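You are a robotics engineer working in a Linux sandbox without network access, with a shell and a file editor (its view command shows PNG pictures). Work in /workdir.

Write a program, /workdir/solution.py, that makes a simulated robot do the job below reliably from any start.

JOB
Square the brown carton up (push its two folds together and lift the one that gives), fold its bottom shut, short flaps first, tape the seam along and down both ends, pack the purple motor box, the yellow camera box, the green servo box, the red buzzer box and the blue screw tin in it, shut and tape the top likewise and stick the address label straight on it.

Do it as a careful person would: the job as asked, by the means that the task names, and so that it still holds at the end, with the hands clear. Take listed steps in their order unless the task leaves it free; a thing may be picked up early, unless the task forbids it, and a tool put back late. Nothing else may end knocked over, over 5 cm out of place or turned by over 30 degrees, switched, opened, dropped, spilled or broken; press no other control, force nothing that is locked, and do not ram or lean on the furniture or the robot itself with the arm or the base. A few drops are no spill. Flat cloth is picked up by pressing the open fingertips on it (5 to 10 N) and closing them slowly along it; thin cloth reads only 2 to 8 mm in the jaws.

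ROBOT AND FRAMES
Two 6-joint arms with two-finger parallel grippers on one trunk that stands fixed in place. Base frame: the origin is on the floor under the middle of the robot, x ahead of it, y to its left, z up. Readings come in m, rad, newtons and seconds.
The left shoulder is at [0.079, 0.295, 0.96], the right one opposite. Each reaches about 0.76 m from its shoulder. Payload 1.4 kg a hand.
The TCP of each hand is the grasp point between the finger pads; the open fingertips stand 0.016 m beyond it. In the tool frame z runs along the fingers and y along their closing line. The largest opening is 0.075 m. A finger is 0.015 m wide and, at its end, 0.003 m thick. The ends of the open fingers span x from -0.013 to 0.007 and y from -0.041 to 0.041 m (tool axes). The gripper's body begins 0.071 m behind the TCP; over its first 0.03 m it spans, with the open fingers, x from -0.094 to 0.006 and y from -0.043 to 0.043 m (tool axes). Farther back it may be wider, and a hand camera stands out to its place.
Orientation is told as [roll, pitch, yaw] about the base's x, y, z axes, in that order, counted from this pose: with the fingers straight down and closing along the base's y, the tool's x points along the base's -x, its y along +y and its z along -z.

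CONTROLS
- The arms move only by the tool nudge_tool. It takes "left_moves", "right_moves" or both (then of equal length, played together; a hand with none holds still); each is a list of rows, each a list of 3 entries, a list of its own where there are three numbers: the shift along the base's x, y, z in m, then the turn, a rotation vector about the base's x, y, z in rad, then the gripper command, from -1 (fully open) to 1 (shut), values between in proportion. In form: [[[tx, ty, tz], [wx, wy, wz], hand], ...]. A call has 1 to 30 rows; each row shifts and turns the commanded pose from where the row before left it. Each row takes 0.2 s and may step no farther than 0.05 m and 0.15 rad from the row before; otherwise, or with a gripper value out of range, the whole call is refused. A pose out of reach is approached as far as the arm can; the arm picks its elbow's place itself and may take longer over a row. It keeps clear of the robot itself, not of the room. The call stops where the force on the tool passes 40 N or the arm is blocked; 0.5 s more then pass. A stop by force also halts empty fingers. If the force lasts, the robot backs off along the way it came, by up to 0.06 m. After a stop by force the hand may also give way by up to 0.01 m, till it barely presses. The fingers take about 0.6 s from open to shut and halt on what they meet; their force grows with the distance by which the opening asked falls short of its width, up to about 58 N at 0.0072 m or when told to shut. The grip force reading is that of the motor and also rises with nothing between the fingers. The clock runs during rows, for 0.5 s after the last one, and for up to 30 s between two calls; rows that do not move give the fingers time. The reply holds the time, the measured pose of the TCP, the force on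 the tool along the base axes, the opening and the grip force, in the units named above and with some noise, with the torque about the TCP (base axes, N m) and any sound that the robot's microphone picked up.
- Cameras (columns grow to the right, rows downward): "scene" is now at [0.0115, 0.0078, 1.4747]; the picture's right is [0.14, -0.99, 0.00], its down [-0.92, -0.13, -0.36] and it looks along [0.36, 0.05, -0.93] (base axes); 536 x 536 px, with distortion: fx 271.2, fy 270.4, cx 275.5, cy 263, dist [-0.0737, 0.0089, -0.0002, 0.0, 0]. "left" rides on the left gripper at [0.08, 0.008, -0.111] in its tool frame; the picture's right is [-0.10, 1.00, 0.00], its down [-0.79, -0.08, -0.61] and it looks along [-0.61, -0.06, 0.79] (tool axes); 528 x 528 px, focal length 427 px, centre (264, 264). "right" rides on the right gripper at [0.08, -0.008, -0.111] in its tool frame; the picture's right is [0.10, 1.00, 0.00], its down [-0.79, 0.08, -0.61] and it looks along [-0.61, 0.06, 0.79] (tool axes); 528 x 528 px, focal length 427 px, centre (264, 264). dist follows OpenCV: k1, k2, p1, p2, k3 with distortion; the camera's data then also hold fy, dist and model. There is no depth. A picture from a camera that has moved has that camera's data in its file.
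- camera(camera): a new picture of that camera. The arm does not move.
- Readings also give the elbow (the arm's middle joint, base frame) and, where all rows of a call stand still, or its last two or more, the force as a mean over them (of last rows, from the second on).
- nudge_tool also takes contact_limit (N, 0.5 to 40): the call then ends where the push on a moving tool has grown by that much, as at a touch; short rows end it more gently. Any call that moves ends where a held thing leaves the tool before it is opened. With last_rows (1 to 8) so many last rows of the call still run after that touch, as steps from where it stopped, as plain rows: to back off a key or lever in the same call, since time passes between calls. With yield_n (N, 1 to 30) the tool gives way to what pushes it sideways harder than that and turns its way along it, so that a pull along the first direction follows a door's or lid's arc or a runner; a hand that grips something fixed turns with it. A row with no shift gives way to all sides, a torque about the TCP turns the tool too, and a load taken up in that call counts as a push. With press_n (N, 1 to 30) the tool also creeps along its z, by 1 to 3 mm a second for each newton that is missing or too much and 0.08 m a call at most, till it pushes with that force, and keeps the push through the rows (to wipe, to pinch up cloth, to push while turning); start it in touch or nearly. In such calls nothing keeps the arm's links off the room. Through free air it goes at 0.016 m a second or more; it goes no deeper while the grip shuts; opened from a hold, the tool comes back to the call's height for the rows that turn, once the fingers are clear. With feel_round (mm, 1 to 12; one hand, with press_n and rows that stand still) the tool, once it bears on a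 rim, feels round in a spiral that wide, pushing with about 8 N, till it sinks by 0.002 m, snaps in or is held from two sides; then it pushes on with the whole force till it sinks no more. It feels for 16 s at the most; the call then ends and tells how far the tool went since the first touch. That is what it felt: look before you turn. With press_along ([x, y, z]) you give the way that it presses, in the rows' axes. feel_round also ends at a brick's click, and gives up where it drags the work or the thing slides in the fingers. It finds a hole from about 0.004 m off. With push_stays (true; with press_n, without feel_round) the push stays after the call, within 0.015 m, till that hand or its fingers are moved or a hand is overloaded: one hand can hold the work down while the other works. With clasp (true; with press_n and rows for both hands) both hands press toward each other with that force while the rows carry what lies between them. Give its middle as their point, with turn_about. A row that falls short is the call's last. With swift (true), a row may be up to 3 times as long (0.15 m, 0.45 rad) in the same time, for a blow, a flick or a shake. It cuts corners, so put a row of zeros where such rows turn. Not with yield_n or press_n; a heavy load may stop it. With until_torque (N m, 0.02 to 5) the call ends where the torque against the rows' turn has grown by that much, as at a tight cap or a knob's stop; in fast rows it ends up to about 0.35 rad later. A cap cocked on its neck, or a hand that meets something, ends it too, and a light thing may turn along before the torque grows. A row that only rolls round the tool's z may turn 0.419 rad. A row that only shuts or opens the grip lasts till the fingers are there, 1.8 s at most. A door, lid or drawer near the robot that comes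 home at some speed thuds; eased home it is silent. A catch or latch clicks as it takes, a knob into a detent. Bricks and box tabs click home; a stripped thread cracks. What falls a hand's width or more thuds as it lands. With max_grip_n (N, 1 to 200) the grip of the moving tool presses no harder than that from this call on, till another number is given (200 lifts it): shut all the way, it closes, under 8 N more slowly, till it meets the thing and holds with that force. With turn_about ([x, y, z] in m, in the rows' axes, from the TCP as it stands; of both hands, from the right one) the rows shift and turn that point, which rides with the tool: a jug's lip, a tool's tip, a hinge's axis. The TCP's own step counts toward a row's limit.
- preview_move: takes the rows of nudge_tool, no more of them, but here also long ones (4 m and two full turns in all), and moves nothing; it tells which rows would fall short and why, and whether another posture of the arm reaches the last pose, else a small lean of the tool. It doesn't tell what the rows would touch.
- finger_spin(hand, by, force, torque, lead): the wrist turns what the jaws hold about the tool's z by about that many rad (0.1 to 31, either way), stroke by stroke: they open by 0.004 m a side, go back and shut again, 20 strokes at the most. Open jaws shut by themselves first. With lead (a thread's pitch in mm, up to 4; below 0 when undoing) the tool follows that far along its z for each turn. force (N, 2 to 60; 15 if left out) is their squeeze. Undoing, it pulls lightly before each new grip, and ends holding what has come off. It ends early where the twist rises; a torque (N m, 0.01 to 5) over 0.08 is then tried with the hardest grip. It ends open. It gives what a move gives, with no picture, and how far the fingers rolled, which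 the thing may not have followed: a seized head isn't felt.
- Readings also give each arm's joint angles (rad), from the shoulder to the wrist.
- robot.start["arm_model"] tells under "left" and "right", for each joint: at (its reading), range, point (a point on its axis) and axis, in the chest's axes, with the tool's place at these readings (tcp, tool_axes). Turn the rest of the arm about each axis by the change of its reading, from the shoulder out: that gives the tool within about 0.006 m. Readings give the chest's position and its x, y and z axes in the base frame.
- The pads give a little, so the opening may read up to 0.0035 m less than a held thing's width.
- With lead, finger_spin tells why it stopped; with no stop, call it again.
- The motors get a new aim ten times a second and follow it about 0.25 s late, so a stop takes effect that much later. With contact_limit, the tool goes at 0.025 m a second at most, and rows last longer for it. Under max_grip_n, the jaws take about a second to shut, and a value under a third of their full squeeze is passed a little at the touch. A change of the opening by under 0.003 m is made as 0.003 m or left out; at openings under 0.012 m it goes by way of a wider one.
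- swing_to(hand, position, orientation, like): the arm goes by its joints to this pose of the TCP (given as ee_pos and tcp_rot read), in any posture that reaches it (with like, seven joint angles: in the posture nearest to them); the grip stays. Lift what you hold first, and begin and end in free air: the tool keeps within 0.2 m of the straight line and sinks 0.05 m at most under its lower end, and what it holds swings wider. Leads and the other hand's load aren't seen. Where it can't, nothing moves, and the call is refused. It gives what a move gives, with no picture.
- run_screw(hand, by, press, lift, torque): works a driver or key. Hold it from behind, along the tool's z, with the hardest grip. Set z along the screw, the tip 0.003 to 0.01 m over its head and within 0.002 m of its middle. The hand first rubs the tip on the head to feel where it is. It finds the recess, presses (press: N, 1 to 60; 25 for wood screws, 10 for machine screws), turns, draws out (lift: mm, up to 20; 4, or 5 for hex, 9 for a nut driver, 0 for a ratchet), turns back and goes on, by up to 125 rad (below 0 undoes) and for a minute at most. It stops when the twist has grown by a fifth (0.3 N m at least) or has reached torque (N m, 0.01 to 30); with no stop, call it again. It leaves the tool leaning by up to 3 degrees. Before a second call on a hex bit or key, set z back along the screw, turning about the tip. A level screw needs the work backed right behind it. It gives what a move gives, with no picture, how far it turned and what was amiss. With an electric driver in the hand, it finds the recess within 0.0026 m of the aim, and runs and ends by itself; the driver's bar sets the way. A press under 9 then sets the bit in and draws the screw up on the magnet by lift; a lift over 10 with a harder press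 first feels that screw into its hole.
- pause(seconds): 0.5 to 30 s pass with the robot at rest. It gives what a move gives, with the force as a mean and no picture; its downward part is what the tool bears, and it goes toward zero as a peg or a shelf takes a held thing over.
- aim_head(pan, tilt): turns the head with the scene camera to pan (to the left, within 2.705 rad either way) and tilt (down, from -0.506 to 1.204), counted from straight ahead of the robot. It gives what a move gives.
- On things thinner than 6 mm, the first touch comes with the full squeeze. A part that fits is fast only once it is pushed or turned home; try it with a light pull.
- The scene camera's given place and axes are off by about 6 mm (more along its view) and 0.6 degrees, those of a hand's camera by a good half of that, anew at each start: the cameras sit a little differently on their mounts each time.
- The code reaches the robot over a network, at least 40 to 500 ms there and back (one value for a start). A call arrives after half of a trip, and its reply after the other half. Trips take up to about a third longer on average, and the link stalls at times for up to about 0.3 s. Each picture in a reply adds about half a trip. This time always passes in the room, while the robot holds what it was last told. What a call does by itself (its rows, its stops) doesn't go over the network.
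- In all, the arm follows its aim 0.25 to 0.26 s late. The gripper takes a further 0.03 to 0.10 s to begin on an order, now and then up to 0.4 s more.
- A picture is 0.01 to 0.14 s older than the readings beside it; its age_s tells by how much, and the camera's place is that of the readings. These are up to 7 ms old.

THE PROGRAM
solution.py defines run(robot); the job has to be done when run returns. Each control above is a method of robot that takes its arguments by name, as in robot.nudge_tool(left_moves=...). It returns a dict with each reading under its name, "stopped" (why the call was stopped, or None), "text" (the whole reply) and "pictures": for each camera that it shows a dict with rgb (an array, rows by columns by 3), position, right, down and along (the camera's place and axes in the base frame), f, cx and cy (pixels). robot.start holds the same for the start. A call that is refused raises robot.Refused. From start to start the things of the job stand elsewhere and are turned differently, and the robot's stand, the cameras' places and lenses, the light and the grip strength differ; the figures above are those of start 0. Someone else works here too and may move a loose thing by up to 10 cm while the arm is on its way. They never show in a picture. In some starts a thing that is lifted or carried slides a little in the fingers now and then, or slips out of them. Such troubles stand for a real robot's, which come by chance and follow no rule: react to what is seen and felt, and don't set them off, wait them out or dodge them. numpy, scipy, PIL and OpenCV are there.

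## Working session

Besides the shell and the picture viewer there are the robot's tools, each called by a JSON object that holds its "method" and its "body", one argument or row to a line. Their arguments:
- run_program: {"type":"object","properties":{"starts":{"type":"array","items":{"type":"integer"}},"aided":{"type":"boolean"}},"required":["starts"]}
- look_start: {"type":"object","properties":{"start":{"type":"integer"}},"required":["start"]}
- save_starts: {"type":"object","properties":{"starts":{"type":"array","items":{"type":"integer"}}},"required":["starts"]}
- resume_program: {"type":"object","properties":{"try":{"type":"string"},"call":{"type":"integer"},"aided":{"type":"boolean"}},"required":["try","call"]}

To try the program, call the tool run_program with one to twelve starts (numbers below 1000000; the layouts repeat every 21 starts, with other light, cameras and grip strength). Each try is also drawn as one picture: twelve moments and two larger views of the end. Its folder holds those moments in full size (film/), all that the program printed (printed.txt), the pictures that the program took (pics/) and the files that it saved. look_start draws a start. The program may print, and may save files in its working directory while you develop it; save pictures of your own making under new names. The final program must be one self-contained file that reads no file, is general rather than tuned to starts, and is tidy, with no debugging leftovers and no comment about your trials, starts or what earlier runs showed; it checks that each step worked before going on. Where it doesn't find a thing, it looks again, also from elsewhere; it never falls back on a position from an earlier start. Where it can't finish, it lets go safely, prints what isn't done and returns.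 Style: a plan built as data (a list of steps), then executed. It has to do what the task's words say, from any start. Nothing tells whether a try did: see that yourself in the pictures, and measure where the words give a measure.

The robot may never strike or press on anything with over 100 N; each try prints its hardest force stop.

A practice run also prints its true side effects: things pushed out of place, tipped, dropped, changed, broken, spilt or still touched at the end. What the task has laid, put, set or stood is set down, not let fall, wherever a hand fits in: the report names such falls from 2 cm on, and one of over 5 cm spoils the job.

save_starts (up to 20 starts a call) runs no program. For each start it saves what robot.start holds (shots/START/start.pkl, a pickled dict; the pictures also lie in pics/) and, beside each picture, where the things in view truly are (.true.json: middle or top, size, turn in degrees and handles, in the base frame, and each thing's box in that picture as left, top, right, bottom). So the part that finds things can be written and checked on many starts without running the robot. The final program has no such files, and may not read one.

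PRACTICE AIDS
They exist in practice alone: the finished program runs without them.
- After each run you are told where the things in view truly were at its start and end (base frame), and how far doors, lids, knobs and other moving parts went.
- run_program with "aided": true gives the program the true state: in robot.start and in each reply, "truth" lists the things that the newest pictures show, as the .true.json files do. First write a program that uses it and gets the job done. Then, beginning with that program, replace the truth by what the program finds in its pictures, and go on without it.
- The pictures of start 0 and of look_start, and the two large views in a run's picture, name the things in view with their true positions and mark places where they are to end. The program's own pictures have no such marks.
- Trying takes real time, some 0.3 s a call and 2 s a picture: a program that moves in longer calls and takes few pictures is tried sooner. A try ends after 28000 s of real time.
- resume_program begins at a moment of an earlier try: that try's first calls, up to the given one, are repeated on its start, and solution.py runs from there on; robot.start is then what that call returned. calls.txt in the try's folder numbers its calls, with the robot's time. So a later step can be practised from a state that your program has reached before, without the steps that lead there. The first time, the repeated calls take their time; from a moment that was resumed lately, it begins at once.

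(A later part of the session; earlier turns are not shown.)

```bash
cd /workdir; cat src/g_*.py; cat src/y_*.py
```

```text
# ---------------------------------------------------------------------------------------------------------------------
# The work cell: choosing poses, travelling and looking
# ---------------------------------------------------------------------------------------------------------------------

Choice = namedtuple('Choice', 'score hand index way blockers swept')
NO_LOAD = np.zeros((0, 4))
HEAD_TILT = 1.0
PARKED = {hand: (vec(0.33, 0.42 * side, 1.05), about(Y, -25) @ DOWN) for hand, side in SIDE.items()}


class InTheWay(Trouble):
    """Some of the things to be packed stand where a move needs room."""

    def __init__(self, names, swept):
        super().__init__('no room because of the ' + ' and the '.join(names))
        self.names, self.swept = names, swept


class Moved(Trouble):
    """A thing is no longer where the move was planned for."""


def best_of(*choices):
    """The best of some choices, provided that it is possible and nothing stands in its way."""
    best = max(choices, key=lambda choice: choice.score)
    require(best.way, 'no pose of the hand has the reach and the room')
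    if best.blockers:
        raise InTheWay(best.blockers, best.swept)
    return best


class Cell:
    def __init__(self, robot):
        self.rig, self.world = Rig(robot), World()
        self.load = dict.fromkeys(SIDE, NO_LOAD)        # balls of what each hand carries, in its tool frame
        self.padding = 0.025                            # added to the hands, much until the arms are calibrated
        self.held = {}                                  # the thing to be packed that a hand carries
        self.grip = self.gun_home = self.gun_rest = None
        self.outcomes = []                              # states that the carton may be in, the likeliest first
        self.lost = set()                               # things that are not where they were last seen
        self.doubted = np.zeros(2)                      # where a last look has failed to show a thing
        self.stuck = set()                              # things that could not be set aside

    @property
    def carton(self):
        return self.world[CARTON]

    def expect(self, name, **changes):
        self.world.things[name] = self.world[name].changed(**changes)
        if 'place' in changes:
            self.stuck.clear()

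    def hand(self, hand, width=None):
        fingers = hand_balls(self.rig.width[hand] if width is None else width)
        return np.vstack([fingers, self.load[hand]]) + vec(0, 0, 0, self.padding)

    def arm_balls(self, hand):
        return self.rig.arms[hand].balls(self.rig.joints(hand), self.hand(hand))

    def items(self, *left_out):
        """The things that can be set aside."""
        return [name for name in self.world.things if name in SIZES and name not in (*left_out, *self.stuck)]

    def choose(self, hand, poses, width, cost=0.0, skip=(), extra=(), other=None, room=0.012):
        """Picks from poses (options by waypoints) the option with the most reach and room and the least cost.
        skip names things that may be touched; extra boxes and the other arm's balls may not."""
        arm, items = self.rig.arms[hand], self.items(*skip)
        balls = hand_balls(self.rig.width[hand] if width is None else width) + vec(0, 0, 0, self.padding)
        p, R = poses[0], np.broadcast_to(poses[1], poses[0].shape + (3,))
        q = arm.joints(p, R)
        margin = arm.margin(q).min(1)
        hope = np.where(margin > 0.03, np.minimum(margin, 0.25) - np.ravel(cost), -np.inf)
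        boxes = [self.world[name].boxes()[0] for name in items] + self.world.boxes(*skip, *items) + list(extra)
        score, index, order = -np.inf, None, np.argsort(-hope)
        for some in np.split(order, range(30, len(order), 30)):
            if not len(some := some[hope[some] > score]):
                break
            gaps = arm.gaps(q[some], balls, boxes, other).min(1)
            blocked = gaps[:, :len(items)] < 0.003
            tightest = np.minimum(np.where(blocked, 1, gaps[:, :len(items)]).min(1, initial=room),
                                  gaps[:, len(items):].min(1))
            scores = np.where(tightest > 0.001, hope[some] - 0.3 * (1 - tightest / room) - blocked.sum(1), -np.inf)
            if scores.max() > score:
                score, index, blockers = scores.max(), some[scores.argmax()], blocked[scores.argmax()]
        if index is None:
            return Choice(score, hand, None, [], [], None)
        return Choice(score, hand, index, list(zip(p[index], R[index])), list(itertools.compress(items, blockers)),
                      joined(arm.balls(q[index], balls)))

    def need_room(self, *ball_sets):
        """Makes sure that no thing that can be set aside stands within some sets of balls."""
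        balls = joined(*ball_sets)
        if names := [name for name in self.items() if box_gaps(*balls, self.world[name].boxes()).min() < 0]:
            raise InTheWay(names, balls)

    def way_to(self, hand, pose, width):
        """Waypoints that lead a hand to a pose through free air."""
        rig, arm = self.rig, self.rig.arms[hand]
        width = rig.width[hand] if width is None else width
        start, goal = arm.joints(*rig.aim[hand]), arm.joints(*pose[:2])
        require(arm.margin(goal) > -0.03, 'a pose is out of reach')
        path = arm.route(start if arm.margin(start) > -0.2 else rig.joints(hand), goal,
                         self.hand(hand, max(width, rig.width[hand])), self.world.boxes(), self.arm_balls(OTHER[hand]))
        return [pose + (width,) for pose in arm.poses_along(path, 0.025 if len(self.load[hand]) else 0.038)]

    def travel(self, hand, pose, width=None):
        self.rig.go({hand: self.way_to(hand, pose, width)}, step=0.04, hold=1)

    def travel_both(self, poses, widths=(None, None)):
        """Moves the hands together where they keep apart that way, else one after the other."""
        ways = {hand: self.way_to(hand, pose, width) for (hand, pose), width in zip(poses.items(), widths)}
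        rows, balls = np.arange(max(map(len, ways.values()))), []
        for hand, way in ways.items():
            arm, (p, R, _) = self.rig.arms[hand], map(np.array, zip(*way))
            balls += arm.balls(arm.joints(p, R)[np.minimum(rows, len(way) - 1)], self.hand(hand, OPEN))
        apart = ball_gap(*balls)
        if apart.min() > min(0.07, apart[0] - 0.005, apart[-1] - 0.005) > 0.02:
            self.rig.go(ways, step=0.04, hold=1)
        else:
            for (hand, pose), width in zip(poses.items(), widths):
                self.travel(hand, pose, width)

    def park(self, *hands):
        """Takes hands out of the way and out of the head's view."""
        poses = {hand: PARKED[hand] for hand in hands or SIDE if not self.parked(hand)}
        if len(poses) == 2:
            self.travel_both(poses)
        elif poses:
            self.travel(*next(iter(poses.items())))
        for hand in poses:
            if not len(self.load[hand]) and self.rig.off_course(hand):
                self.rig.take_over(hand)

    def parked(self, hand):
        return norm(self.rig.aim[hand][0] - PARKED[hand][0]) < 0.03

    def pictures(self, *cameras):
        pictures = [self.rig.picture(camera) for camera in cameras]
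        for picture, hand in itertools.product(pictures, SIDE):
            p, R = self.rig.pose(hand)
            for ball in self.load[hand]:
                picture.hide((p + R @ ball[:3])[None], ball[3:] + 0.005)
        return pictures

    def view(self, hand, target, direction, distance):
        """A picture of a point from the hand's camera, taken from about a direction and distance."""
        rng, (spot, axes), arm = np.random.default_rng(0), self.rig.eye[hand], self.rig.arms[hand]
        along = unit(unit(direction) + rng.normal(0, 0.3, (3000, 3)) * rng.random((3000, 1)))
        far = distance * np.exp(rng.normal(0, 0.12, 3000))
        R = tool(along, rng.normal(size=(3000, 3))) @ about(X, -12) @ axes.T
        p, R = at(target - times(far, along), R, spot)
        cost = (np.arccos(np.minimum(along @ unit(direction), 1)) + np.abs(np.log(far / distance))
                + 0.4 * np.nan_to_num(norm((arm.joints(p, R) - self.rig.joints(hand)) * JOINT_LEVER)))
        choice = self.choose(hand, (p[:, None], R[:, None]), None, cost, other=self.arm_balls(OTHER[hand]), room=0.05)
        require(choice.way and not choice.blockers, 'the hand finds no place to look from')
        self.travel(hand, choice.way[0])
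        return self.pictures(hand)[0]

    def other_views(self):
        """Pictures of the table from ever other places."""
        self.park()
        yield self.pictures('scene')
        for pan in (0.3, -0.3):
            self.rig.call('aim_head', pan=pan, tilt=HEAD_TILT + 0.1)
            pictures = self.pictures('scene')
            self.rig.call('aim_head', pan=0, tilt=HEAD_TILT)
            yield pictures
        for y, hand in itertools.product((0.27, 0.08), SIDE):
            picture = self.view(hand, vec(0.5, y * SIDE[hand], TABLE), leaning(X, 15), 0.36)
            self.park(hand)
            yield [picture]

    def search(self, name, pictures):
        if found := self.world.search(name, self.world[name], pictures):
            self.world.things[name] = found
            self.lost.discard(name)

    def look(self, *names):
        """Looks at the table afresh. The named things are searched for until they are found."""
        self.park()
        pictures = self.pictures('scene')
        if self.outcomes or self.carton.lying:
            self.world.things[CARTON] = self.world.likeliest(self.outcomes or [self.carton], pictures)
            self.outcomes = []
        for name in [name for name in self.world.things if name not in (BENCH, BOARD)]:
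            thing, result = self.world.refine(name, self.world[name], pictures)
            if result.seen > 0.35 and result.match > GOOD_MATCH:
                self.world.things[name] = thing
                self.lost.discard(name)
            elif result.seen > 0.35 or name in self.lost:
                self.lost.add(name)
                self.search(name, pictures)
        views = self.other_views()
        while lost := sorted(self.lost & set(names)):
            require(pictures := next(views, None), f'the {lost[0]} is nowhere to be seen')
            for name in lost:
                self.search(name, pictures)
        self.park()

    def confirm(self, name, way, *cameras):
        """A last look before the hand closes in. Returns the waypoints, shifted along with the thing."""
        before, pictures = self.world[name], self.pictures(*cameras)
        after, result = self.world.refine(name, before, pictures)
        if result.seen < 0.25:
            return way
        if result.match < GOOD_MATCH:
            singly = [self.world.refine(name, before, [picture]) for picture in pictures]
            after, result = max(singly, key=lambda pair: pair[1].match * (pair[1].seen > 0.25))
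        if result.match < GOOD_MATCH:
            if norm(before.place[:2] - self.doubted) < 0.008:
                return way                              # it has been found there again from elsewhere
            self.doubted = before.place[:2].copy()
            self.lost.add(name)
            self.search(name, pictures)
            raise Moved(f'the {name} is not where it was')
        if getattr(before, 'round', False):
            after.place[2] = before.place[2]
        self.world.things[name] = after
        if norm(after.place[:2] - before.place[:2]) > 0.012:
            raise Moved(f'the {name} has been shifted')
        (p0, R0), (p1, R1) = before.pose(), after.pose()
        return [(p1 + R1 @ R0.T @ (pose[0] - p0), R1 @ R0.T @ pose[1]) + tuple(pose[2:]) for pose in way]

    def approach_carton(self, ways, widths, *cameras):
        """Brings both hands to their first waypoints and has a last look. Returns the corrected waypoints."""
        self.travel_both({hand: way[0] for hand, way in ways.items()}, widths)
        both = iter(self.confirm(CARTON, sum(ways.values(), []), 'scene', *cameras))
        return {hand: [next(both) for _ in way] for hand, way in ways.items()}

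    def measure_carton(self, pictures, place=1.0, skew=0.0, flaps=0.0):
        """Takes over the carton's place and shape from pictures, if they fit. Returns how well they do."""
        carton, result = self.world.reshape(self.carton, pictures, place, skew, flaps)
        if result.match > GOOD_MATCH:
            self.world.things[CARTON] = carton
        return result.match

    def see_carton(self, place=2.0, skew=0.0, flaps=0.0):
        """Parks the arms and measures the carton, which has to be in about the expected state."""
        self.park()
        pictures = self.pictures('scene')
        if self.measure_carton(pictures, place, skew, flaps) <= GOOD_MATCH:
            self.look(CARTON)
            require(self.measure_carton(pictures, place, skew, flaps) > GOOD_MATCH, 'the carton is not as expected')
        return pictures[0]

    def flap_pair(self):
        """The indices of the flaps to the left and right."""
        return [self.carton.side(Y * SIDE[hand])[0] for hand in SIDE]

    def see_flap_pair(self):
        """Measures the carton and returns the angles of the flaps to its left and right, whatever they are."""
        picture = self.see_carton(skew=3, flaps=4)
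        for side in self.flap_pair():
            angles = np.arange(-60, 141, 6)
            merits = [agreement(self.carton.with_flap(side, angle).solids(), picture) for angle in angles]
            self.carton.flaps[1, side] = angles[np.argmax(merits - np.abs(angles - self.carton.flaps[1, side]) / 15)]
        self.measure_carton([picture], 0.5, 2, 4)
        return self.carton.flaps[1, self.flap_pair()]

    def expect_flap_pair(self, angle):
        self.carton.flaps[1, self.flap_pair()] = angle


def calibration_poses(cell, hand, count):
    """Postures, as different as can be, in which the hand's camera sees much of the things."""
    rng, arm, (spot, axes) = np.random.default_rng(0), cell.rig.arms[hand], cell.rig.eye[hand]
    marks = [thing.pose()[0] for name, thing in cell.world.things.items() if name not in (BENCH, BOARD, CARTON)] * 2
    marks = np.array(marks + [plate.centre for plate in cell.carton.boxes()[6:]])
    p = rng.uniform((0.26, -0.12, 0.87), (0.56, 0.42, 1.02), (30000, 3)) * vec(1, SIDE[hand], 1)
    R = tool(level(rng.normal(0, 0.6, p.shape), -1), rng.normal(size=p.shape))
    rays = marks - (p + R @ spot)[:, None]
    x, y, depth = np.moveaxis(rays @ (R @ axes), 2, 0)
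    over_fingers = y < np.where(np.abs(x) < 0.18 * depth, 0.2, -0.15) * depth
    in_view = (np.abs(x) < 0.55 * depth) & (y > -0.55 * depth) & over_fingers
    shown = (in_view & (depth < 0.5) & (unit(rays)[..., 2] < -0.45)).sum(1)
    q = arm.joints(p, R)
    good = np.flatnonzero((arm.margin(q) > 0.15) & (shown >= 5))
    good = good[arm.gaps(q[good], cell.hand(hand, OPEN), cell.world.boxes()).min(1) > 0.035]
    picks = [good[shown[good].argmax()]]
    while len(picks) < count:
        novelty = norm((q[good, None] - q[picks]) * vec(1, 1, 1, 1, 1, 0.6)).min(1)
        picks.append(good[np.argmax(novelty * np.sqrt(np.minimum(shown[good], 10)))])
    now = cell.rig.joints(hand)
    while picks:
        picks.sort(key=lambda i: -norm((q[i] - now) * JOINT_LEVER))
        now = q[picks.pop()]
        yield arm.pose(now)


def get_ready(cell):
    """Finds all things and calibrates the robot against them."""
    rig = cell.rig
    rig.call('aim_head', pan=0, tilt=HEAD_TILT)
    cell.world = World()
    for pictures in cell.other_views():
        if not (missing := cell.world.survey(pictures)):
            break
    require(not missing, 'not found: ' + ', '.join(missing))
    pictures = cell.pictures('scene')
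    for hand in SIDE:
        for pose in calibration_poses(cell, hand, 9):
            with contextlib.suppress(Trouble):          # any posture serves, so one may be left out
                cell.travel(hand, pose, OPEN)
                pictures += cell.pictures(hand)
        cell.park(hand)
    match, count = calibrate(rig, cell.world, pictures)
    require(match > GOOD_MATCH and count >= 6, 'the pictures of the hands do not agree')
    cell.padding = 0.0
    for name in (BENCH, BOARD):
        cell.world.things[name] = cell.world.refine(name, cell.world[name], pictures[:1])[0]


# ---------------------------------------------------------------------------------------------------------------------
# The plan
# ---------------------------------------------------------------------------------------------------------------------

Step = namedtuple('Step', 'text action arguments', defaults=[()])

PLAN = [
    Step('find the things and calibrate the arms', get_ready),
    Step('square the carton up', square_up),
    Step('stand it bottom up', stand_up),
    Step('slide it in front of the robot', slide_to, [SHORT_FLAP_SPOT]),
    Step("fold the bottom's short flaps", fold_bottom_short_flaps),
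    Step('lay the tape gun ready', lay_gun_crosswise),
    Step('turn the carton for taping', slide_to, [TAPING_SPOT]),
    Step("fold the bottom's long flaps", fold_long_flaps),
    Step('tape the bottom', tape_seam),
    Step('turn the carton over', turn_over),
    Step('turn it for packing', slide_to, [PACKING_SPOT]),
    Step("bend the top's short flaps out", flare_short_flaps),
    *(Step(f'pack the {name}', pack, [name]) for name in SLOTS),
    Step("fold the top's short flaps", fold_top_short_flaps),
    Step('turn the carton for taping', slide_to, [TAPING_SPOT]),
    Step("fold the top's long flaps", fold_long_flaps),
    Step('tape the top', tape_seam),
    Step('stick the label on', stick_label),
    Step('put the tape gun back', put_gun_back),
    Step('take the hands clear', Cell.park),
]

MISHAPS = Trouble, ValueError                           # the latter: a fit or a search that has no solution


def let_go_safely(cell):
    """Takes the hands up and away from the work, and sets down what they hold."""
    rig = cell.rig
    try:
        for hand in SIDE:
            if rig.width[hand] == 0 and rig.opening(hand) > 0.001 and not len(cell.load[hand]):
                rig.jaws(hand, 0.03)
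            if not cell.parked(hand):
                rig.nudge(hand, 0.04 * Z, step=0.01)
        for hand, held in list(cell.held.items()):
            set_down(cell, hand, held.way)
            cell.world.things[held.name] = held.item
        if cell.grip:
            cell.park('left')
            lay_gun(cell)
        cell.park()
    except MISHAPS as trouble:
        print(f'Letting go: {trouble}')


def carry_out(cell, step):
    """Does a step, making room and trying again where need be. Returns what went wrong in the end, if anything."""
    failures, pending = [], {}                          # pending: things to set aside, with the space to keep out of
    for _ in range(16):
        try:
            for name in reversed(list(pending)):
                cell.look(name)
                if not set_aside(cell, name, pending[name]):
                    cell.stuck.add(name)
                del pending[name]
            step.action(cell, *step.arguments)
            cell.stuck.clear()
            return None
        except InTheWay as trouble:
            further = {name: joined(trouble.swept, *pending.values()) for name in trouble.names if name not in pending}
            if not further:
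                cell.stuck.add(pending.popitem()[0])
            pending.update(further)
        except MISHAPS as trouble:
            print(f'{step.text}: {trouble}')
            failures += [trouble] * (not isinstance(trouble, Moved))
            let_go_safely(cell)
            if len(failures) == 4:
                break
    return str(failures[-1] if failures else 'there is no room')


def run(robot):
    cell = Cell(robot)
    for index, step in enumerate(PLAN):
        if reason := carry_out(cell, step):
            print(f'Stopped, because {reason}. Not done: ' + '; '.join(step.text for step in PLAN[index:]))
            return
    print('The carton is packed, taped and labelled.')
```

```bash
cd /workdir; cat src/h_*.py; cat t83.py; ls runs/110_start63 runs/110_start63/film; tail -32 runs/110_start63/calls.txt | cut -c1-220; ls runs/110_start63/pics | tail -40
```

```text
# ---------------------------------------------------------------------------------------------------------------------
# Squaring the carton up and standing it on end
# ---------------------------------------------------------------------------------------------------------------------

OVERFOLD = 133                                          # the folds spring back from here to square
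FLAT = 6                                                # up to this skew the carton counts as flat
ON_LEDGE, ON_TOP = 0.0030, 0.0105                       # heights of fingertips that press on the flat carton
PINCH = 0.057                                           # how far from its hinge a flap is pinched


def lying_frame(carton):
    """The middle of the wall on the table, the way to the fold that stays down, and the way to the bottom flaps."""
    p, R = Thing.pose(carton)
    return level(p, TABLE), R[:, 0], R[:, 1]


def lean_limit(cell):
    """How far the lying carton can be folded over before it meets something."""
    boxes, (middle, along, _) = cell.world.boxes(CARTON, BENCH, BOARD), lying_frame(cell.carton)
    for skew in range(80, OVERFOLD + 3, 3):
        centres, radii = cell.carton.changed(skew=skew).balls(0.01)
        overhang = (centres - middle) @ along > LENGTH / 2 + 0.005
        if overhang.any() and box_gaps(centres[overhang], radii[overhang], boxes).min() < 0:
            return skew - 5
    return OVERFOLD


def plan_hold(cell, swing, last):
    """Waypoints for the left fingertips: over the table, before the lower flap, at the upper layer's edge, down on
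    the lower flap, and away. While the carton is flat, that flap juts out by a narrow ledge only."""
    (middle, along, near), skew = lying_frame(cell.carton), cell.carton.skew
    roomy = int(skew > 30)
    pitch, aside, turn = options((32, 36, 40, 28) + (46, 52) * roomy, (-0.015,) + (0.02, 0.05) * roomy, (1, -1))
    inside = np.minimum((0.12 * tan(min(skew, 45)) - 0.004) * tan(pitch - 12), 0.008)
    out = vec(0.133, 0.131, 0.119, 0.113, 0.136) - inside * vec(0, 0, 1, 1, 0) + 0.008 * sin(swing)
    up = vec(0.03, 0.0068, 0.0068, 0.0025, 0.04) + inside * vec(0, 0.6, 0.5, 0, 0)
    R = yawed(-swing) @ tool(leaning(-near, pitch), times(turn, along))
    poses = at(middle + times(aside, along) + times(out, near) + times(up, Z), R, TIP)
    swept = [plate for angle in np.linspace(60, last, 6) for plate in cell.carton.changed(skew=angle).boxes()[3:]]
    backed = cell.world[BENCH].room(middle + times(aside, along) + times(out[:, 3:4], near)) > 0.001 - 0.02 * roomy
    cost = 0.005 * (np.abs(pitch - 32) + swing) + aside + np.where(backed, 0, np.inf)
    return cell.choose('left', poses, 0, cost, (CARTON, BENCH), swept)


def plan_lift(cell, angles, hold):
    """Waypoints for the right fingertips: high and low over the table, beside the fold that gives, along its arc."""
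    (middle, along, near), arm = lying_frame(cell.carton), cell.rig.arms['left']
    lean, pitch, aside, turn = options((30, 38, 45), range(0, 50, 12), (-0.015, 0, 0.015, 0.03), (1, -1))
    a, up = np.r_[[angles[0]] * 3, angles], np.r_[0.035, 0.014, 0, 0 * angles]
    reach = np.r_[0.166, 0.166, 0.162, np.interp(angles, (0, 20, 100, OVERFOLD), (0.14, 0.136, 0.136, 0.13))]
    points = (middle - along * LENGTH / 2 + times(aside, near) - times(reach * cos(a), along)
              + times(0.001 + 0.008 * sin(pitch) + reach * sin(a) + up, Z))
    lean = np.minimum(lean + a, np.interp(a, (110, OVERFOLD), (45, 34)))
    R = tool(leaning(along, lean) - times(tan(pitch), near), times(turn, near))
    cost = 0.004 * pitch - 0.006 * lean[:, 3:4] - 2 * aside
    return cell.choose('right', at(points, R, TIP), 0, cost, (CARTON, BENCH),
                       other=arm.balls(arm.joints(*hold.way[3]), hand_balls(0)))


def plan_opening(cell):
    """The angles to lift the fold through and the choices for both hands; None if the carton has to be moved first."""
    skew, limit = cell.carton.skew, lean_limit(cell)
    for last in [OVERFOLD] * (limit == OVERFOLD) + [min(limit, 105)] * int(skew < 30):
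        holds = [hold for swing in (0, 20, 40) if (hold := plan_hold(cell, swing, last)).way]
        for first in sorted({max(skew - below, 0) for below in (20, 11)}):
            angles = np.linspace(first, last, 2 + int((last - skew) / 11))
            pairs = [(hold, lift) for hold in holds if (lift := plan_lift(cell, angles, hold)).way]
            if pairs:
                return angles, *map(best_of, max(pairs, key=lambda pair: pair[0].score + pair[1].score))
    return None


def press_down(cell, pose, lead):
    """Lowers the left fingertips until they touch, and presses without letting them slip back. Returns the height at
    which they come to rest."""
    rig, near = cell.rig, lying_frame(cell.carton)[2]
    rig.go({'left': shifted(pose, lead - 0.0035 * Z)}, step=0.002, hold=1)
    touch = rig.pose('left')[0] + level(lead) - 0.0015 * near, pose[1]
    rig.go({'left': rig.arms['left'].pressing(touch, 9 * Z + 1.5 * near)}, step=0.003, hold=2)
    return rig.place_of('left')[2] - TABLE


def hold_flap_down(cell, before, edge, down):
    """Slides the left fingertips in over the lower flap and presses on it. On the flat carton they feel for the upper
    layer's height first, and push against its edge as they sink; their height then tells if they are on the ledge."""
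    rig, servo, near = cell.rig, Servo(cell.rig), lying_frame(cell.carton)[2]
    if cell.carton.skew >= FLAT:
        servo.follow('left', [before, before, edge, edge], 0.006)
        press_down(cell, down, servo.lead['left'])
        return
    top = shifted(down, (ON_TOP - ON_LEDGE) * Z - 0.006 * near)
    servo.follow('left', [shifted(top, 0.009 * Z), shifted(top, 0.004 * Z)])
    error = np.clip(press_down(cell, top, level(servo.lead['left'])) - ON_TOP, -0.005, 0.004)
    rig.go({'left': [shifted(top, 0.003 * Z), shifted(top, 0.01 * Z), shifted(before, 0.012 * Z)]}, step=0.005)
    rise = error - 0.0018
    for attempt, deeper in enumerate((0.006, 0.014, 0.022)):
        if attempt:
            rig.go({'left': shifted(edge, servo.lead['left'] + 0.004 * Z - (deeper - 0.014) * near)}, step=0.008)
        start, end = before[0] - (deeper - 0.006) * near, edge[0] - deeper * near
        for u in (0, 0, 0.35, 0.7, 1):
            servo.go({'left': (start + (end - start) * u + rise * Z, before[1])})
        over_ledge = press_down(cell, shifted(down, error * Z - deeper * near), servo.lead['left']) - ON_LEDGE - error
        if -0.002 < over_ledge < 0.0035:
            break
        rise -= 0.0015 * (over_ledge > 0)


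def layers_gape(carton, picture):
    """Whether the left hand's picture shows the dark edge of the upper layer well apart from that of the lower one."""
    middle, along, near = lying_frame(carton)
    out = np.linspace(0.125, 0.03, 96)
    pixels = picture.project(middle + times(np.linspace(-0.1, 0.1, 21), along)[:, None] + times(out, near) + CARD * Z)
    pixels = pixels[sample(picture.clear, pixels).min(1) > 0.9]
    if len(pixels) < 2:
        return True
    red, green, _ = np.moveaxis(sample(picture.image, pixels), 2, 0)
    lower = out[np.argmax(red > green, 1)]
    upper = np.where(red < 0.5 * np.percentile(red, 95), out, 1).min(1)
    return np.median(lower - upper) > 0.016


def lift_fold(cell, angles, hold, lift):
    """The left hand holds the lower flap down while the right one pushes the fold that gives up and over."""
    ways = {'right': lift.way, 'left': hold.way}
    (_, over, beside, *arc), held = cell.approach_carton(ways, (0, 0), 'left').values()
    rig, before, servo, done = cell.rig, cell.carton, Servo(cell.rig, 0.015), 0
    hold_flap_down(cell, *held[1:4])
    try:
        servo.follow('right', [over, beside], 0.008)
        servo.lead['right'] += Z * max(rig.reply['right_ft_force'][2] - 5, 0) / 2000
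        for done, (angle, pose) in enumerate(zip(angles, arc)):
            if angle < 65:
                rig.go({'right': shifted(pose, servo.lead['right'])}, step=0.008)
            else:
                servo.go({'right': pose}, step=0.012)
            if before.skew < FLAT and done == 3 and not layers_gape(before, *cell.pictures('left')):
                return
        rig.call('pause', seconds=12)
        cell.expect(CARTON, skew=np.interp(angles[-1], (100, OVERFOLD), (50, 90)))
        cell.outcomes = [cell.carton] + [before.changed(skew=skew) for skew in (2, 22, 38, 56, 74)]
    finally:
        back = [pose for angle, pose in zip(angles[:done + 1], arc) if angle > cell.carton.skew - 28][::-1] or [over]
        rig.move({'right': back + [shifted(back[-1], -0.06 * back[-1][1][:, 2])]}, 0.02)
        rig.move({'left': [held[2], held[1], held[4]]}, 0.015)


def detour(change):
    """How much a change of place (x, y, yaw) amounts to."""
    return norm(change[..., :2]) + 0.003 * np.abs(wrap(change[..., 2]))


def opening_place(cell):
    """The best place for the next lift: the more the carton is open, the farther it reaches over to the left."""
    return work_spot(cell, OPENING_SPOT) + Y * (0.07 if cell.carton.skew < 30 else -0.015)


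def fouling(boxes, poses, balls, least=0.003):
    """The cost of options of hand poses: infinite where some balls of the hand would come too near to boxes."""
    p, R = poses
    gaps = box_gaps(p[..., None, :] + balls[:, :3] @ np.swapaxes(R, -1, -2), balls[:, 3], boxes)
    return np.where(gaps.reshape(len(p), -1).min(1) > least, 0, np.inf)[:, None]


def slide_carton(cell):
    """Presses the open fingertips on the flat carton, or on the lower flap of the half open one, and slides it as
    near to its best place as there is room."""
    carton, rig, goal, flat = cell.carton, cell.rig, opening_place(cell), cell.carton.skew < FLAT
    fixed = cell.world.boxes(CARTON, BENCH, *cell.items())
    least = np.minimum(box_gaps(*carton.balls(0.005), fixed) - 0.002, 0.005)
    shifts = grid(np.arange(-0.06, 0.061, 0.02), np.arange(-0.1, 0.101, 0.02), range(-40, 41, 10)).T
    x, facing, pitch = options(np.arange(-0.13 if flat else -0.06, 0.01, 0.03), range(0, 360, 30), (0, 15, 30))
    spot, corner = (vec(0, 0, 0.007), CORNER) if flat else (vec(0, 0.111, 0.004), HEEL)
    for shift in shifts[np.argsort(detour(shifts))]:
        require(detour(shift) < detour(carton.place - goal) - 0.015, 'the carton cannot be slid to a better place')
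        course = np.linspace(carton.place, carton.place + wrap(goal + shift - carton.place), 7)
        sweep = joined(*(carton.changed(place=place).balls(0.005) for place in course))
        rim = carton.changed(place=course[-1] + 0.04 * level(heading(course[-1, 2]))).balls(0.005)
        if (box_gaps(*joined(sweep, rim), fixed) > least).all():
            places, back = course[np.r_[0, 0, :7, 6]], np.r_[0.045, 0.009, np.zeros(7), 0.045]
            A = yawed(places[:, 2])
            R = A @ tool(leaning(heading(facing), pitch), -heading(facing) * np.sign(corner[0]))
            points = level(places, TABLE) + apply(A, spot + times(x, X))
            p, R = at(points - times(back, R[..., 2]), R, corner)
            cost = 0.004 * pitch + np.abs(x + 0.07)
            cost += 0 if flat else fouling(carton.boxes()[3:], (p[:, 2], R[:, 2]), hand_balls(OPEN))
            cost += np.where(cell.world[BENCH].room(points).min(1) > 0.015, 0, np.inf)[:, None]
            choices = [cell.choose(hand, (p, R), OPEN, cost, (CARTON, BENCH)) for hand in SIDE]
            if any(choice.way for choice in choices):
                break
    else:
        raise Trouble('there is no room to slide the carton')
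    cell.need_room(sweep, carton.changed(place=course[-1]).surroundings(0.015))
    choice, servo = best_of(*choices), Servo(rig, 0.03)
    cell.travel(choice.hand, choice.way[0], OPEN)
    _, close, *along, away_pose = cell.confirm(CARTON, choice.way, 'scene')
    servo.follow(choice.hand, [close, along[0]])
    for pose in along + along[-1:]:
        servo.press({choice.hand: [pose]}, {choice.hand: 8 * Z}, corner, turn=0.06)
    cell.expect(CARTON, place=course[-1])
    rig.go({choice.hand: away_pose}, step=0.01)


def pushed(place, skew, spots, normals, travels):
    """Where a lying carton gets when spots on its rim (in its own frame) are pushed inwards."""
    centre, radius = -X * WIDTH / 2 * cos(skew), 0.13 if skew < FLAT else 0.1
    turn = np.degrees(np.cross(spots - centre, normals)[..., 2] * travels / radius ** 2)
    shift = times(travels * np.sinc(turn / 360), apply(yawed(turn / 2), normals)) + centre - yawed(turn) @ centre
    return place + apply(yawed(place[..., 2]), shift) + times(turn, Z)


def push_carton(cell):
    """Pushes the lying carton by its rim, at table height, to where it is nearer to its best place. Returns whether
    there was a way to."""
    carton, world, goal = cell.carton, cell.world, opening_place(cell)
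    marks = np.arange(-0.1, 0.101, 0.02)
    rim = [(vec(LENGTH / 2 + 0.002, y, 0), -X) for y in marks]
    if carton.skew < FLAT:
        marks = np.r_[marks, -0.16, -0.19, -0.22, -0.25]
    rim += [(vec(x, side * (LONG_HINGE + FLAP - 0.001), 0), -side * Y) for x in marks for side in (1, -1)]
    spots, normals = (np.array(part)[:, None] for part in zip(*rim))
    travels = np.arange(0, 0.125, 0.012) * np.minimum(1, 0.07 / np.abs(np.cross(spots, normals)[..., 2] + 1e-9))
    places = pushed(carton.place, carton.skew, spots, normals, travels)
    then = pushed(places[:, :, None, None], carton.skew, spots, normals, travels)
    cost = 0.6 * detour(places - goal) + 0.4 * detour(then - goal).min((2, 3))
    body = carton.changed(place=np.zeros(3)).balls(0.005)[0][::3]
    bodies = level(places)[:, :, None] + body @ np.swapaxes(yawed(places[..., 2]), -1, -2)
    tips = level(places, TABLE + 0.001) + apply(yawed(places[..., 2]), spots - 0.003 * normals)
    cost += 9 * np.maximum.accumulate((world[BENCH].room(tips) < 0.002) | (world[BENCH].room(bodies.mean(2)) < 0.07), 1)
    for name in set(world.things) - {BENCH, CARTON}:
        gap = box_gaps(bodies, 0.005, world[name].boxes()).min(-1)
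        bumps = np.maximum.accumulate(gap < np.minimum(gap[:, :1] - 0.001, 0.004), 1)
        cost += bumps * (0.03 + 0.01 * (name in cell.stuck) if name in SIZES else 9)
    lean, pitch, turn = options((0, 8, 16, 24), range(-45, 46, 15), (1, -1))
    for index in np.argsort(cost[:, 1:], axis=None)[:80]:
        i, count = index // (len(travels[0]) - 1), index % (len(travels[0]) - 1) + 2
        if cost[i, count - 1] > cost[i, 0] - 0.003:
            return False
        stops, along = np.r_[0, 0, :count, count - 1, count - 1], np.cross(Z, normals[i, 0])
        R = yawed(places[i, stops, 2])
        back, up = np.r_[0.011, 0.009, [0] * count, 0.012, 0.014], np.r_[0.035, [0] * (count + 2), 0.035]
        p, R = at(tips[i, stops] - times(back, R @ normals[i, 0]) + times(up + 0.008 * np.abs(sin(pitch)), Z),
                  R @ tool(leaning(normals[i, 0], lean) + times(tan(pitch), along), times(turn, along)), TIP)
        penalty = 0.004 * (np.abs(pitch) + np.abs(lean - 8))
        penalty += fouling(carton.boxes()[3:], (p[:, 1], R[:, 1]), hand_balls(0))
        choices = [cell.choose(hand, (p, R), 0, penalty, (CARTON, BENCH), [world[BENCH].part(-0.008 * Z, Bench.half)])
                   for hand in SIDE]
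        if any(choice.way for choice in choices):
            break
    else:
        return False
    cell.need_room(joined(*(carton.changed(place=place).balls(0.008) for place in places[i, :count])),
                   carton.changed(place=places[i, count - 1]).surroundings(0.025))
    choice, servo = best_of(*choices), Servo(cell.rig)
    cell.travel(choice.hand, choice.way[0], 0)
    servo.follow(choice.hand, cell.confirm(CARTON, choice.way, 'scene'), 0.012)
    cell.expect(CARTON, place=places[i, count - 1])
    return True


def square_up(cell):
    """Lifts the fold until the carton stays square, and moves the carton where it has not the room for that. A flat
    one is slid as long as it follows the fingers; else it is pushed."""
    lifts, last_place = 0, np.zeros(3)
    for attempt in range(12):
        cell.look(CARTON)
        cell.see_carton(skew=8)
        place, flat = cell.carton.place, cell.carton.skew < FLAT
        if cell.carton.skew > 86 - attempt / 2:
            return
        astray = flat and lifts > 1 and detour(place - opening_place(cell)) > 0.08
        if not astray and (plan := plan_opening(cell)):
            lift_fold(cell, *plan)
            lifts += 1
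            continue
        if flat and detour(place - last_place) > 0.03 or not push_carton(cell):
            slide_carton(cell)
        lifts, last_place = 0, place
    raise Trouble('the carton does not stay square')


def tip_over(cell):
    """Pinches the upper bottom flap, draws the carton near on its far edge and tips it over that edge."""
    carton, rig = cell.carton, cell.rig
    middle, along, near = lying_frame(carton)
    standing = carton.changed(lying=False)
    goal = work_spot(cell, SHORT_FLAP_SPOT)
    tilt = vec(0, 0, 0, 20, 22, 28, 36, 46, 57, 68, 75, 82, 90, 90)
    drawn = vec(0, 0, 0, 0, 0.5, 0.85, 1, 1, 1, 1, 1, 1, 1, 1)
    first, turn, aside, yaw, nearer = options((65, 58), (1, -1), (-0.04, 0, 0.04), (75, 90, 105), (0, 0.03))
    pitch = np.minimum(first, vec(65, 65, 65, 60, 58, 52, 46, 38, 30, 28, 28, 28, 28, 28))
    yaws = carton.place[2] + wrap(yaw - carton.place[2]) * drawn
    edge = middle - near * (LONG_HINGE + FLAP)
    pivot = level(goal, TABLE) - heading(yaw - 90) * HALF[1] - times(nearer, X)
    A, B = yawed(yaws - 90), about(Y, tilt)
    hinge = edge + (pivot - edge) * drawn[:, None] + apply(A @ B, vec(-0.164, 0, 0.155) + times(aside, Y))
    R = A @ tool(leaning(X, pitch), times(turn, Y))
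    p = hinge - PINCH * np.where(tilt[:, None] > 70, apply(A @ B, X), R[..., 2])
    p[:, :2] -= times(0.72 * PINCH * cos(pitch[:, :2]), Z)
    p[:, 0] -= 0.05 * R[:, 0, :, 2]
    p[:, -1] += 0.06 * Z
    cost = (0.004 * (np.abs(yaw - 90) + np.abs(yaw - carton.place[2])) + 2 * np.abs(aside) + 0.01 * (65 - first)
            + nearer + 9 * (cell.world[BENCH].room(pivot) < 0.025 + 0.11 * np.abs(sin(yaw - 90))))
    choice = best_of(*(cell.choose(hand, (p, R), 0.05, cost, (CARTON,)) for hand in SIDE))
    hand, yaw = choice.hand, yaw[choice.index, 0]
    standing.place = level(pivot[choice.index, 0] + heading(yaw - 90) * HALF[1], yaw)
    edges = np.linspace(edge, pivot[choice.index, 0], 8)[:, None] + np.linspace(-0.11, 0.11, 9)[:, None] * along
    cell.need_room(joined(standing.balls(0.01), (edges + 0.01 * Z, 0.012)), standing.surroundings(0.03))
    cell.travel(hand, choice.way[0], 0.05)
    way = cell.confirm(CARTON, choice.way[:4], 'scene') + choice.way[4:]
    servo = Servo(rig)
    servo.follow(hand, way[:2])
    way = [shifted(pose, servo.lead[hand]) for pose in way]
    rig.go({hand: [way[1] + (0.03,), shifted(way[1], (way[2][0] - way[1][0]) / 2) + (0.015,), way[2] + (0,)]},
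           hold=4, max_grip_n=200)
    if rig.opening(hand) < 0.001:
        rig.move({hand: [way[2] + (0.05,)] * 3 + [way[1], way[0]]}, 0.015)
        raise Trouble('the fingers missed the flap')
    cell.outcomes = [standing, carton]
    rig.go({hand: way[3:10]}, step=0.015, turn=0.06)
    rig.jaws(hand, 0.03)
    rig.go({hand: way[10:]}, step=0.01)


def stand_up(cell):
    for attempt in range(4):
        cell.look(CARTON)
        if not cell.carton.lying:
            return cell.see_carton(3, 5, 6)
        require(attempt < 3, 'the carton does not stay on end')
        square_up(cell)
        tip_over(cell)

import glob,os,cv2,numpy as np,sys
def M(d):
    C=[l.split() for l in open(d+'/calls.txt') if l[0].isdigit()]; F=sorted(glob.glob(d+'/pics/*.png'),key=lambda f:int(os.path.basename(f).split('_')[0]))
    cams=[int(c[0]) for c in C if c[3]=='camera']; return dict(zip(cams,F[-len(cams):])),C
def cut(f,t,x=150,y=150,w=250):
    im=cv2.imread(f); im=cv2.resize(im[y:y+w,x:x+w] if 'scene' in f else im,(270,270),interpolation=cv2.INTER_CUBIC); cv2.putText(im,t,(4,18),0,0.6,(255,255,255),2); return im
I=[]
m,C=M('runs/109_start56'); print([' '.join(c) for c in C if len(c)>4 or c[3]=='pause'][:12])
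for c in [c for c in m if 50<c<230 and 'scene' in m[c]][::2][:15]: I.append(cut(m[c],f'56:{c}'))
for s in (53,55):
    m,C=M(f'runs/109_start{s}'); pz=[int(c[0]) for c in C if c[3]=='pause'][-1]; sc=[c for c in m if c<pz and 'scene' in m[c]]
    I.append(cut(m[sc[-2]],f'{s}:{sc[-2]}',200,200,140))
I+=[I[0]*0]*(-len(I)%6); cv2.imwrite('v/a.png',np.vstack([np.hstack(I[i:i+6]) for i in range(0,len(I),6)]))
runs/110_start63:
calls.txt
film
film.png
pics
printed.txt
solution.py

runs/110_start63/film:
00_0s.png
01_283s.png
02_553s.png
03_806s.png
04_902s.png
05_976s.png
06_1077s.png
07_1115s.png
08_1181s.png
09_1231s.png
10_1280s.png
11_1345s.png
662 1282.0 s aim_head
663 1287.2 s nudge_tool
664 1287.4 s camera
665 1292.1 s nudge_tool
666 1296.5 s nudge_tool
667 1296.7 s camera
668 1301.2 s nudge_tool
669 1305.1 s nudge_tool
670 1305.3 s camera
671 1309.5 s nudge_tool
672 1313.5 s nudge_tool
673 1313.7 s camera
674 1317.8 s nudge_tool
675 1319.2 s camera
676 1323.6 s nudge_tool
677 1323.8 s camera
678 1325.0 s nudge_tool
679 1326.5 s nudge_tool
680 1328.0 s nudge_tool
681 1329.1 s nudge_tool
682 1330.2 s nudge_tool
683 1331.4 s nudge_tool
684 1332.6 s nudge_tool
685 1333.7 s nudge_tool
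686 1334.8 s nudge_tool
687 1336.0 s nudge_tool
688 1337.1 s nudge_tool
689 1338.3 s nudge_tool
690 1339.2 s nudge_tool
691 1341.7 s nudge_tool
692 1345.1 s nudge_tool
693 1345.3 s camera
642_scene.json
642_scene.png
651_scene.json
651_scene.png
653_scene.json
653_scene.png
668_scene.json
668_scene.png
670_scene.json
670_scene.png
673_scene.json
673_scene.png
676_left.json
676_left.png
679_right.json
679_right.png
682_left.json
682_left.png
685_right.json
685_right.png
687_scene.json
687_scene.png
689_scene.json
689_scene.png
692_scene.json
692_scene.png
695_left.json
695_left.png
698_right.json
698_right.png
701_left.json
701_left.png
704_right.json
704_right.png
706_scene.json
706_scene.png
708_scene.json
708_scene.png
724_scene.json
724_scene.png
```

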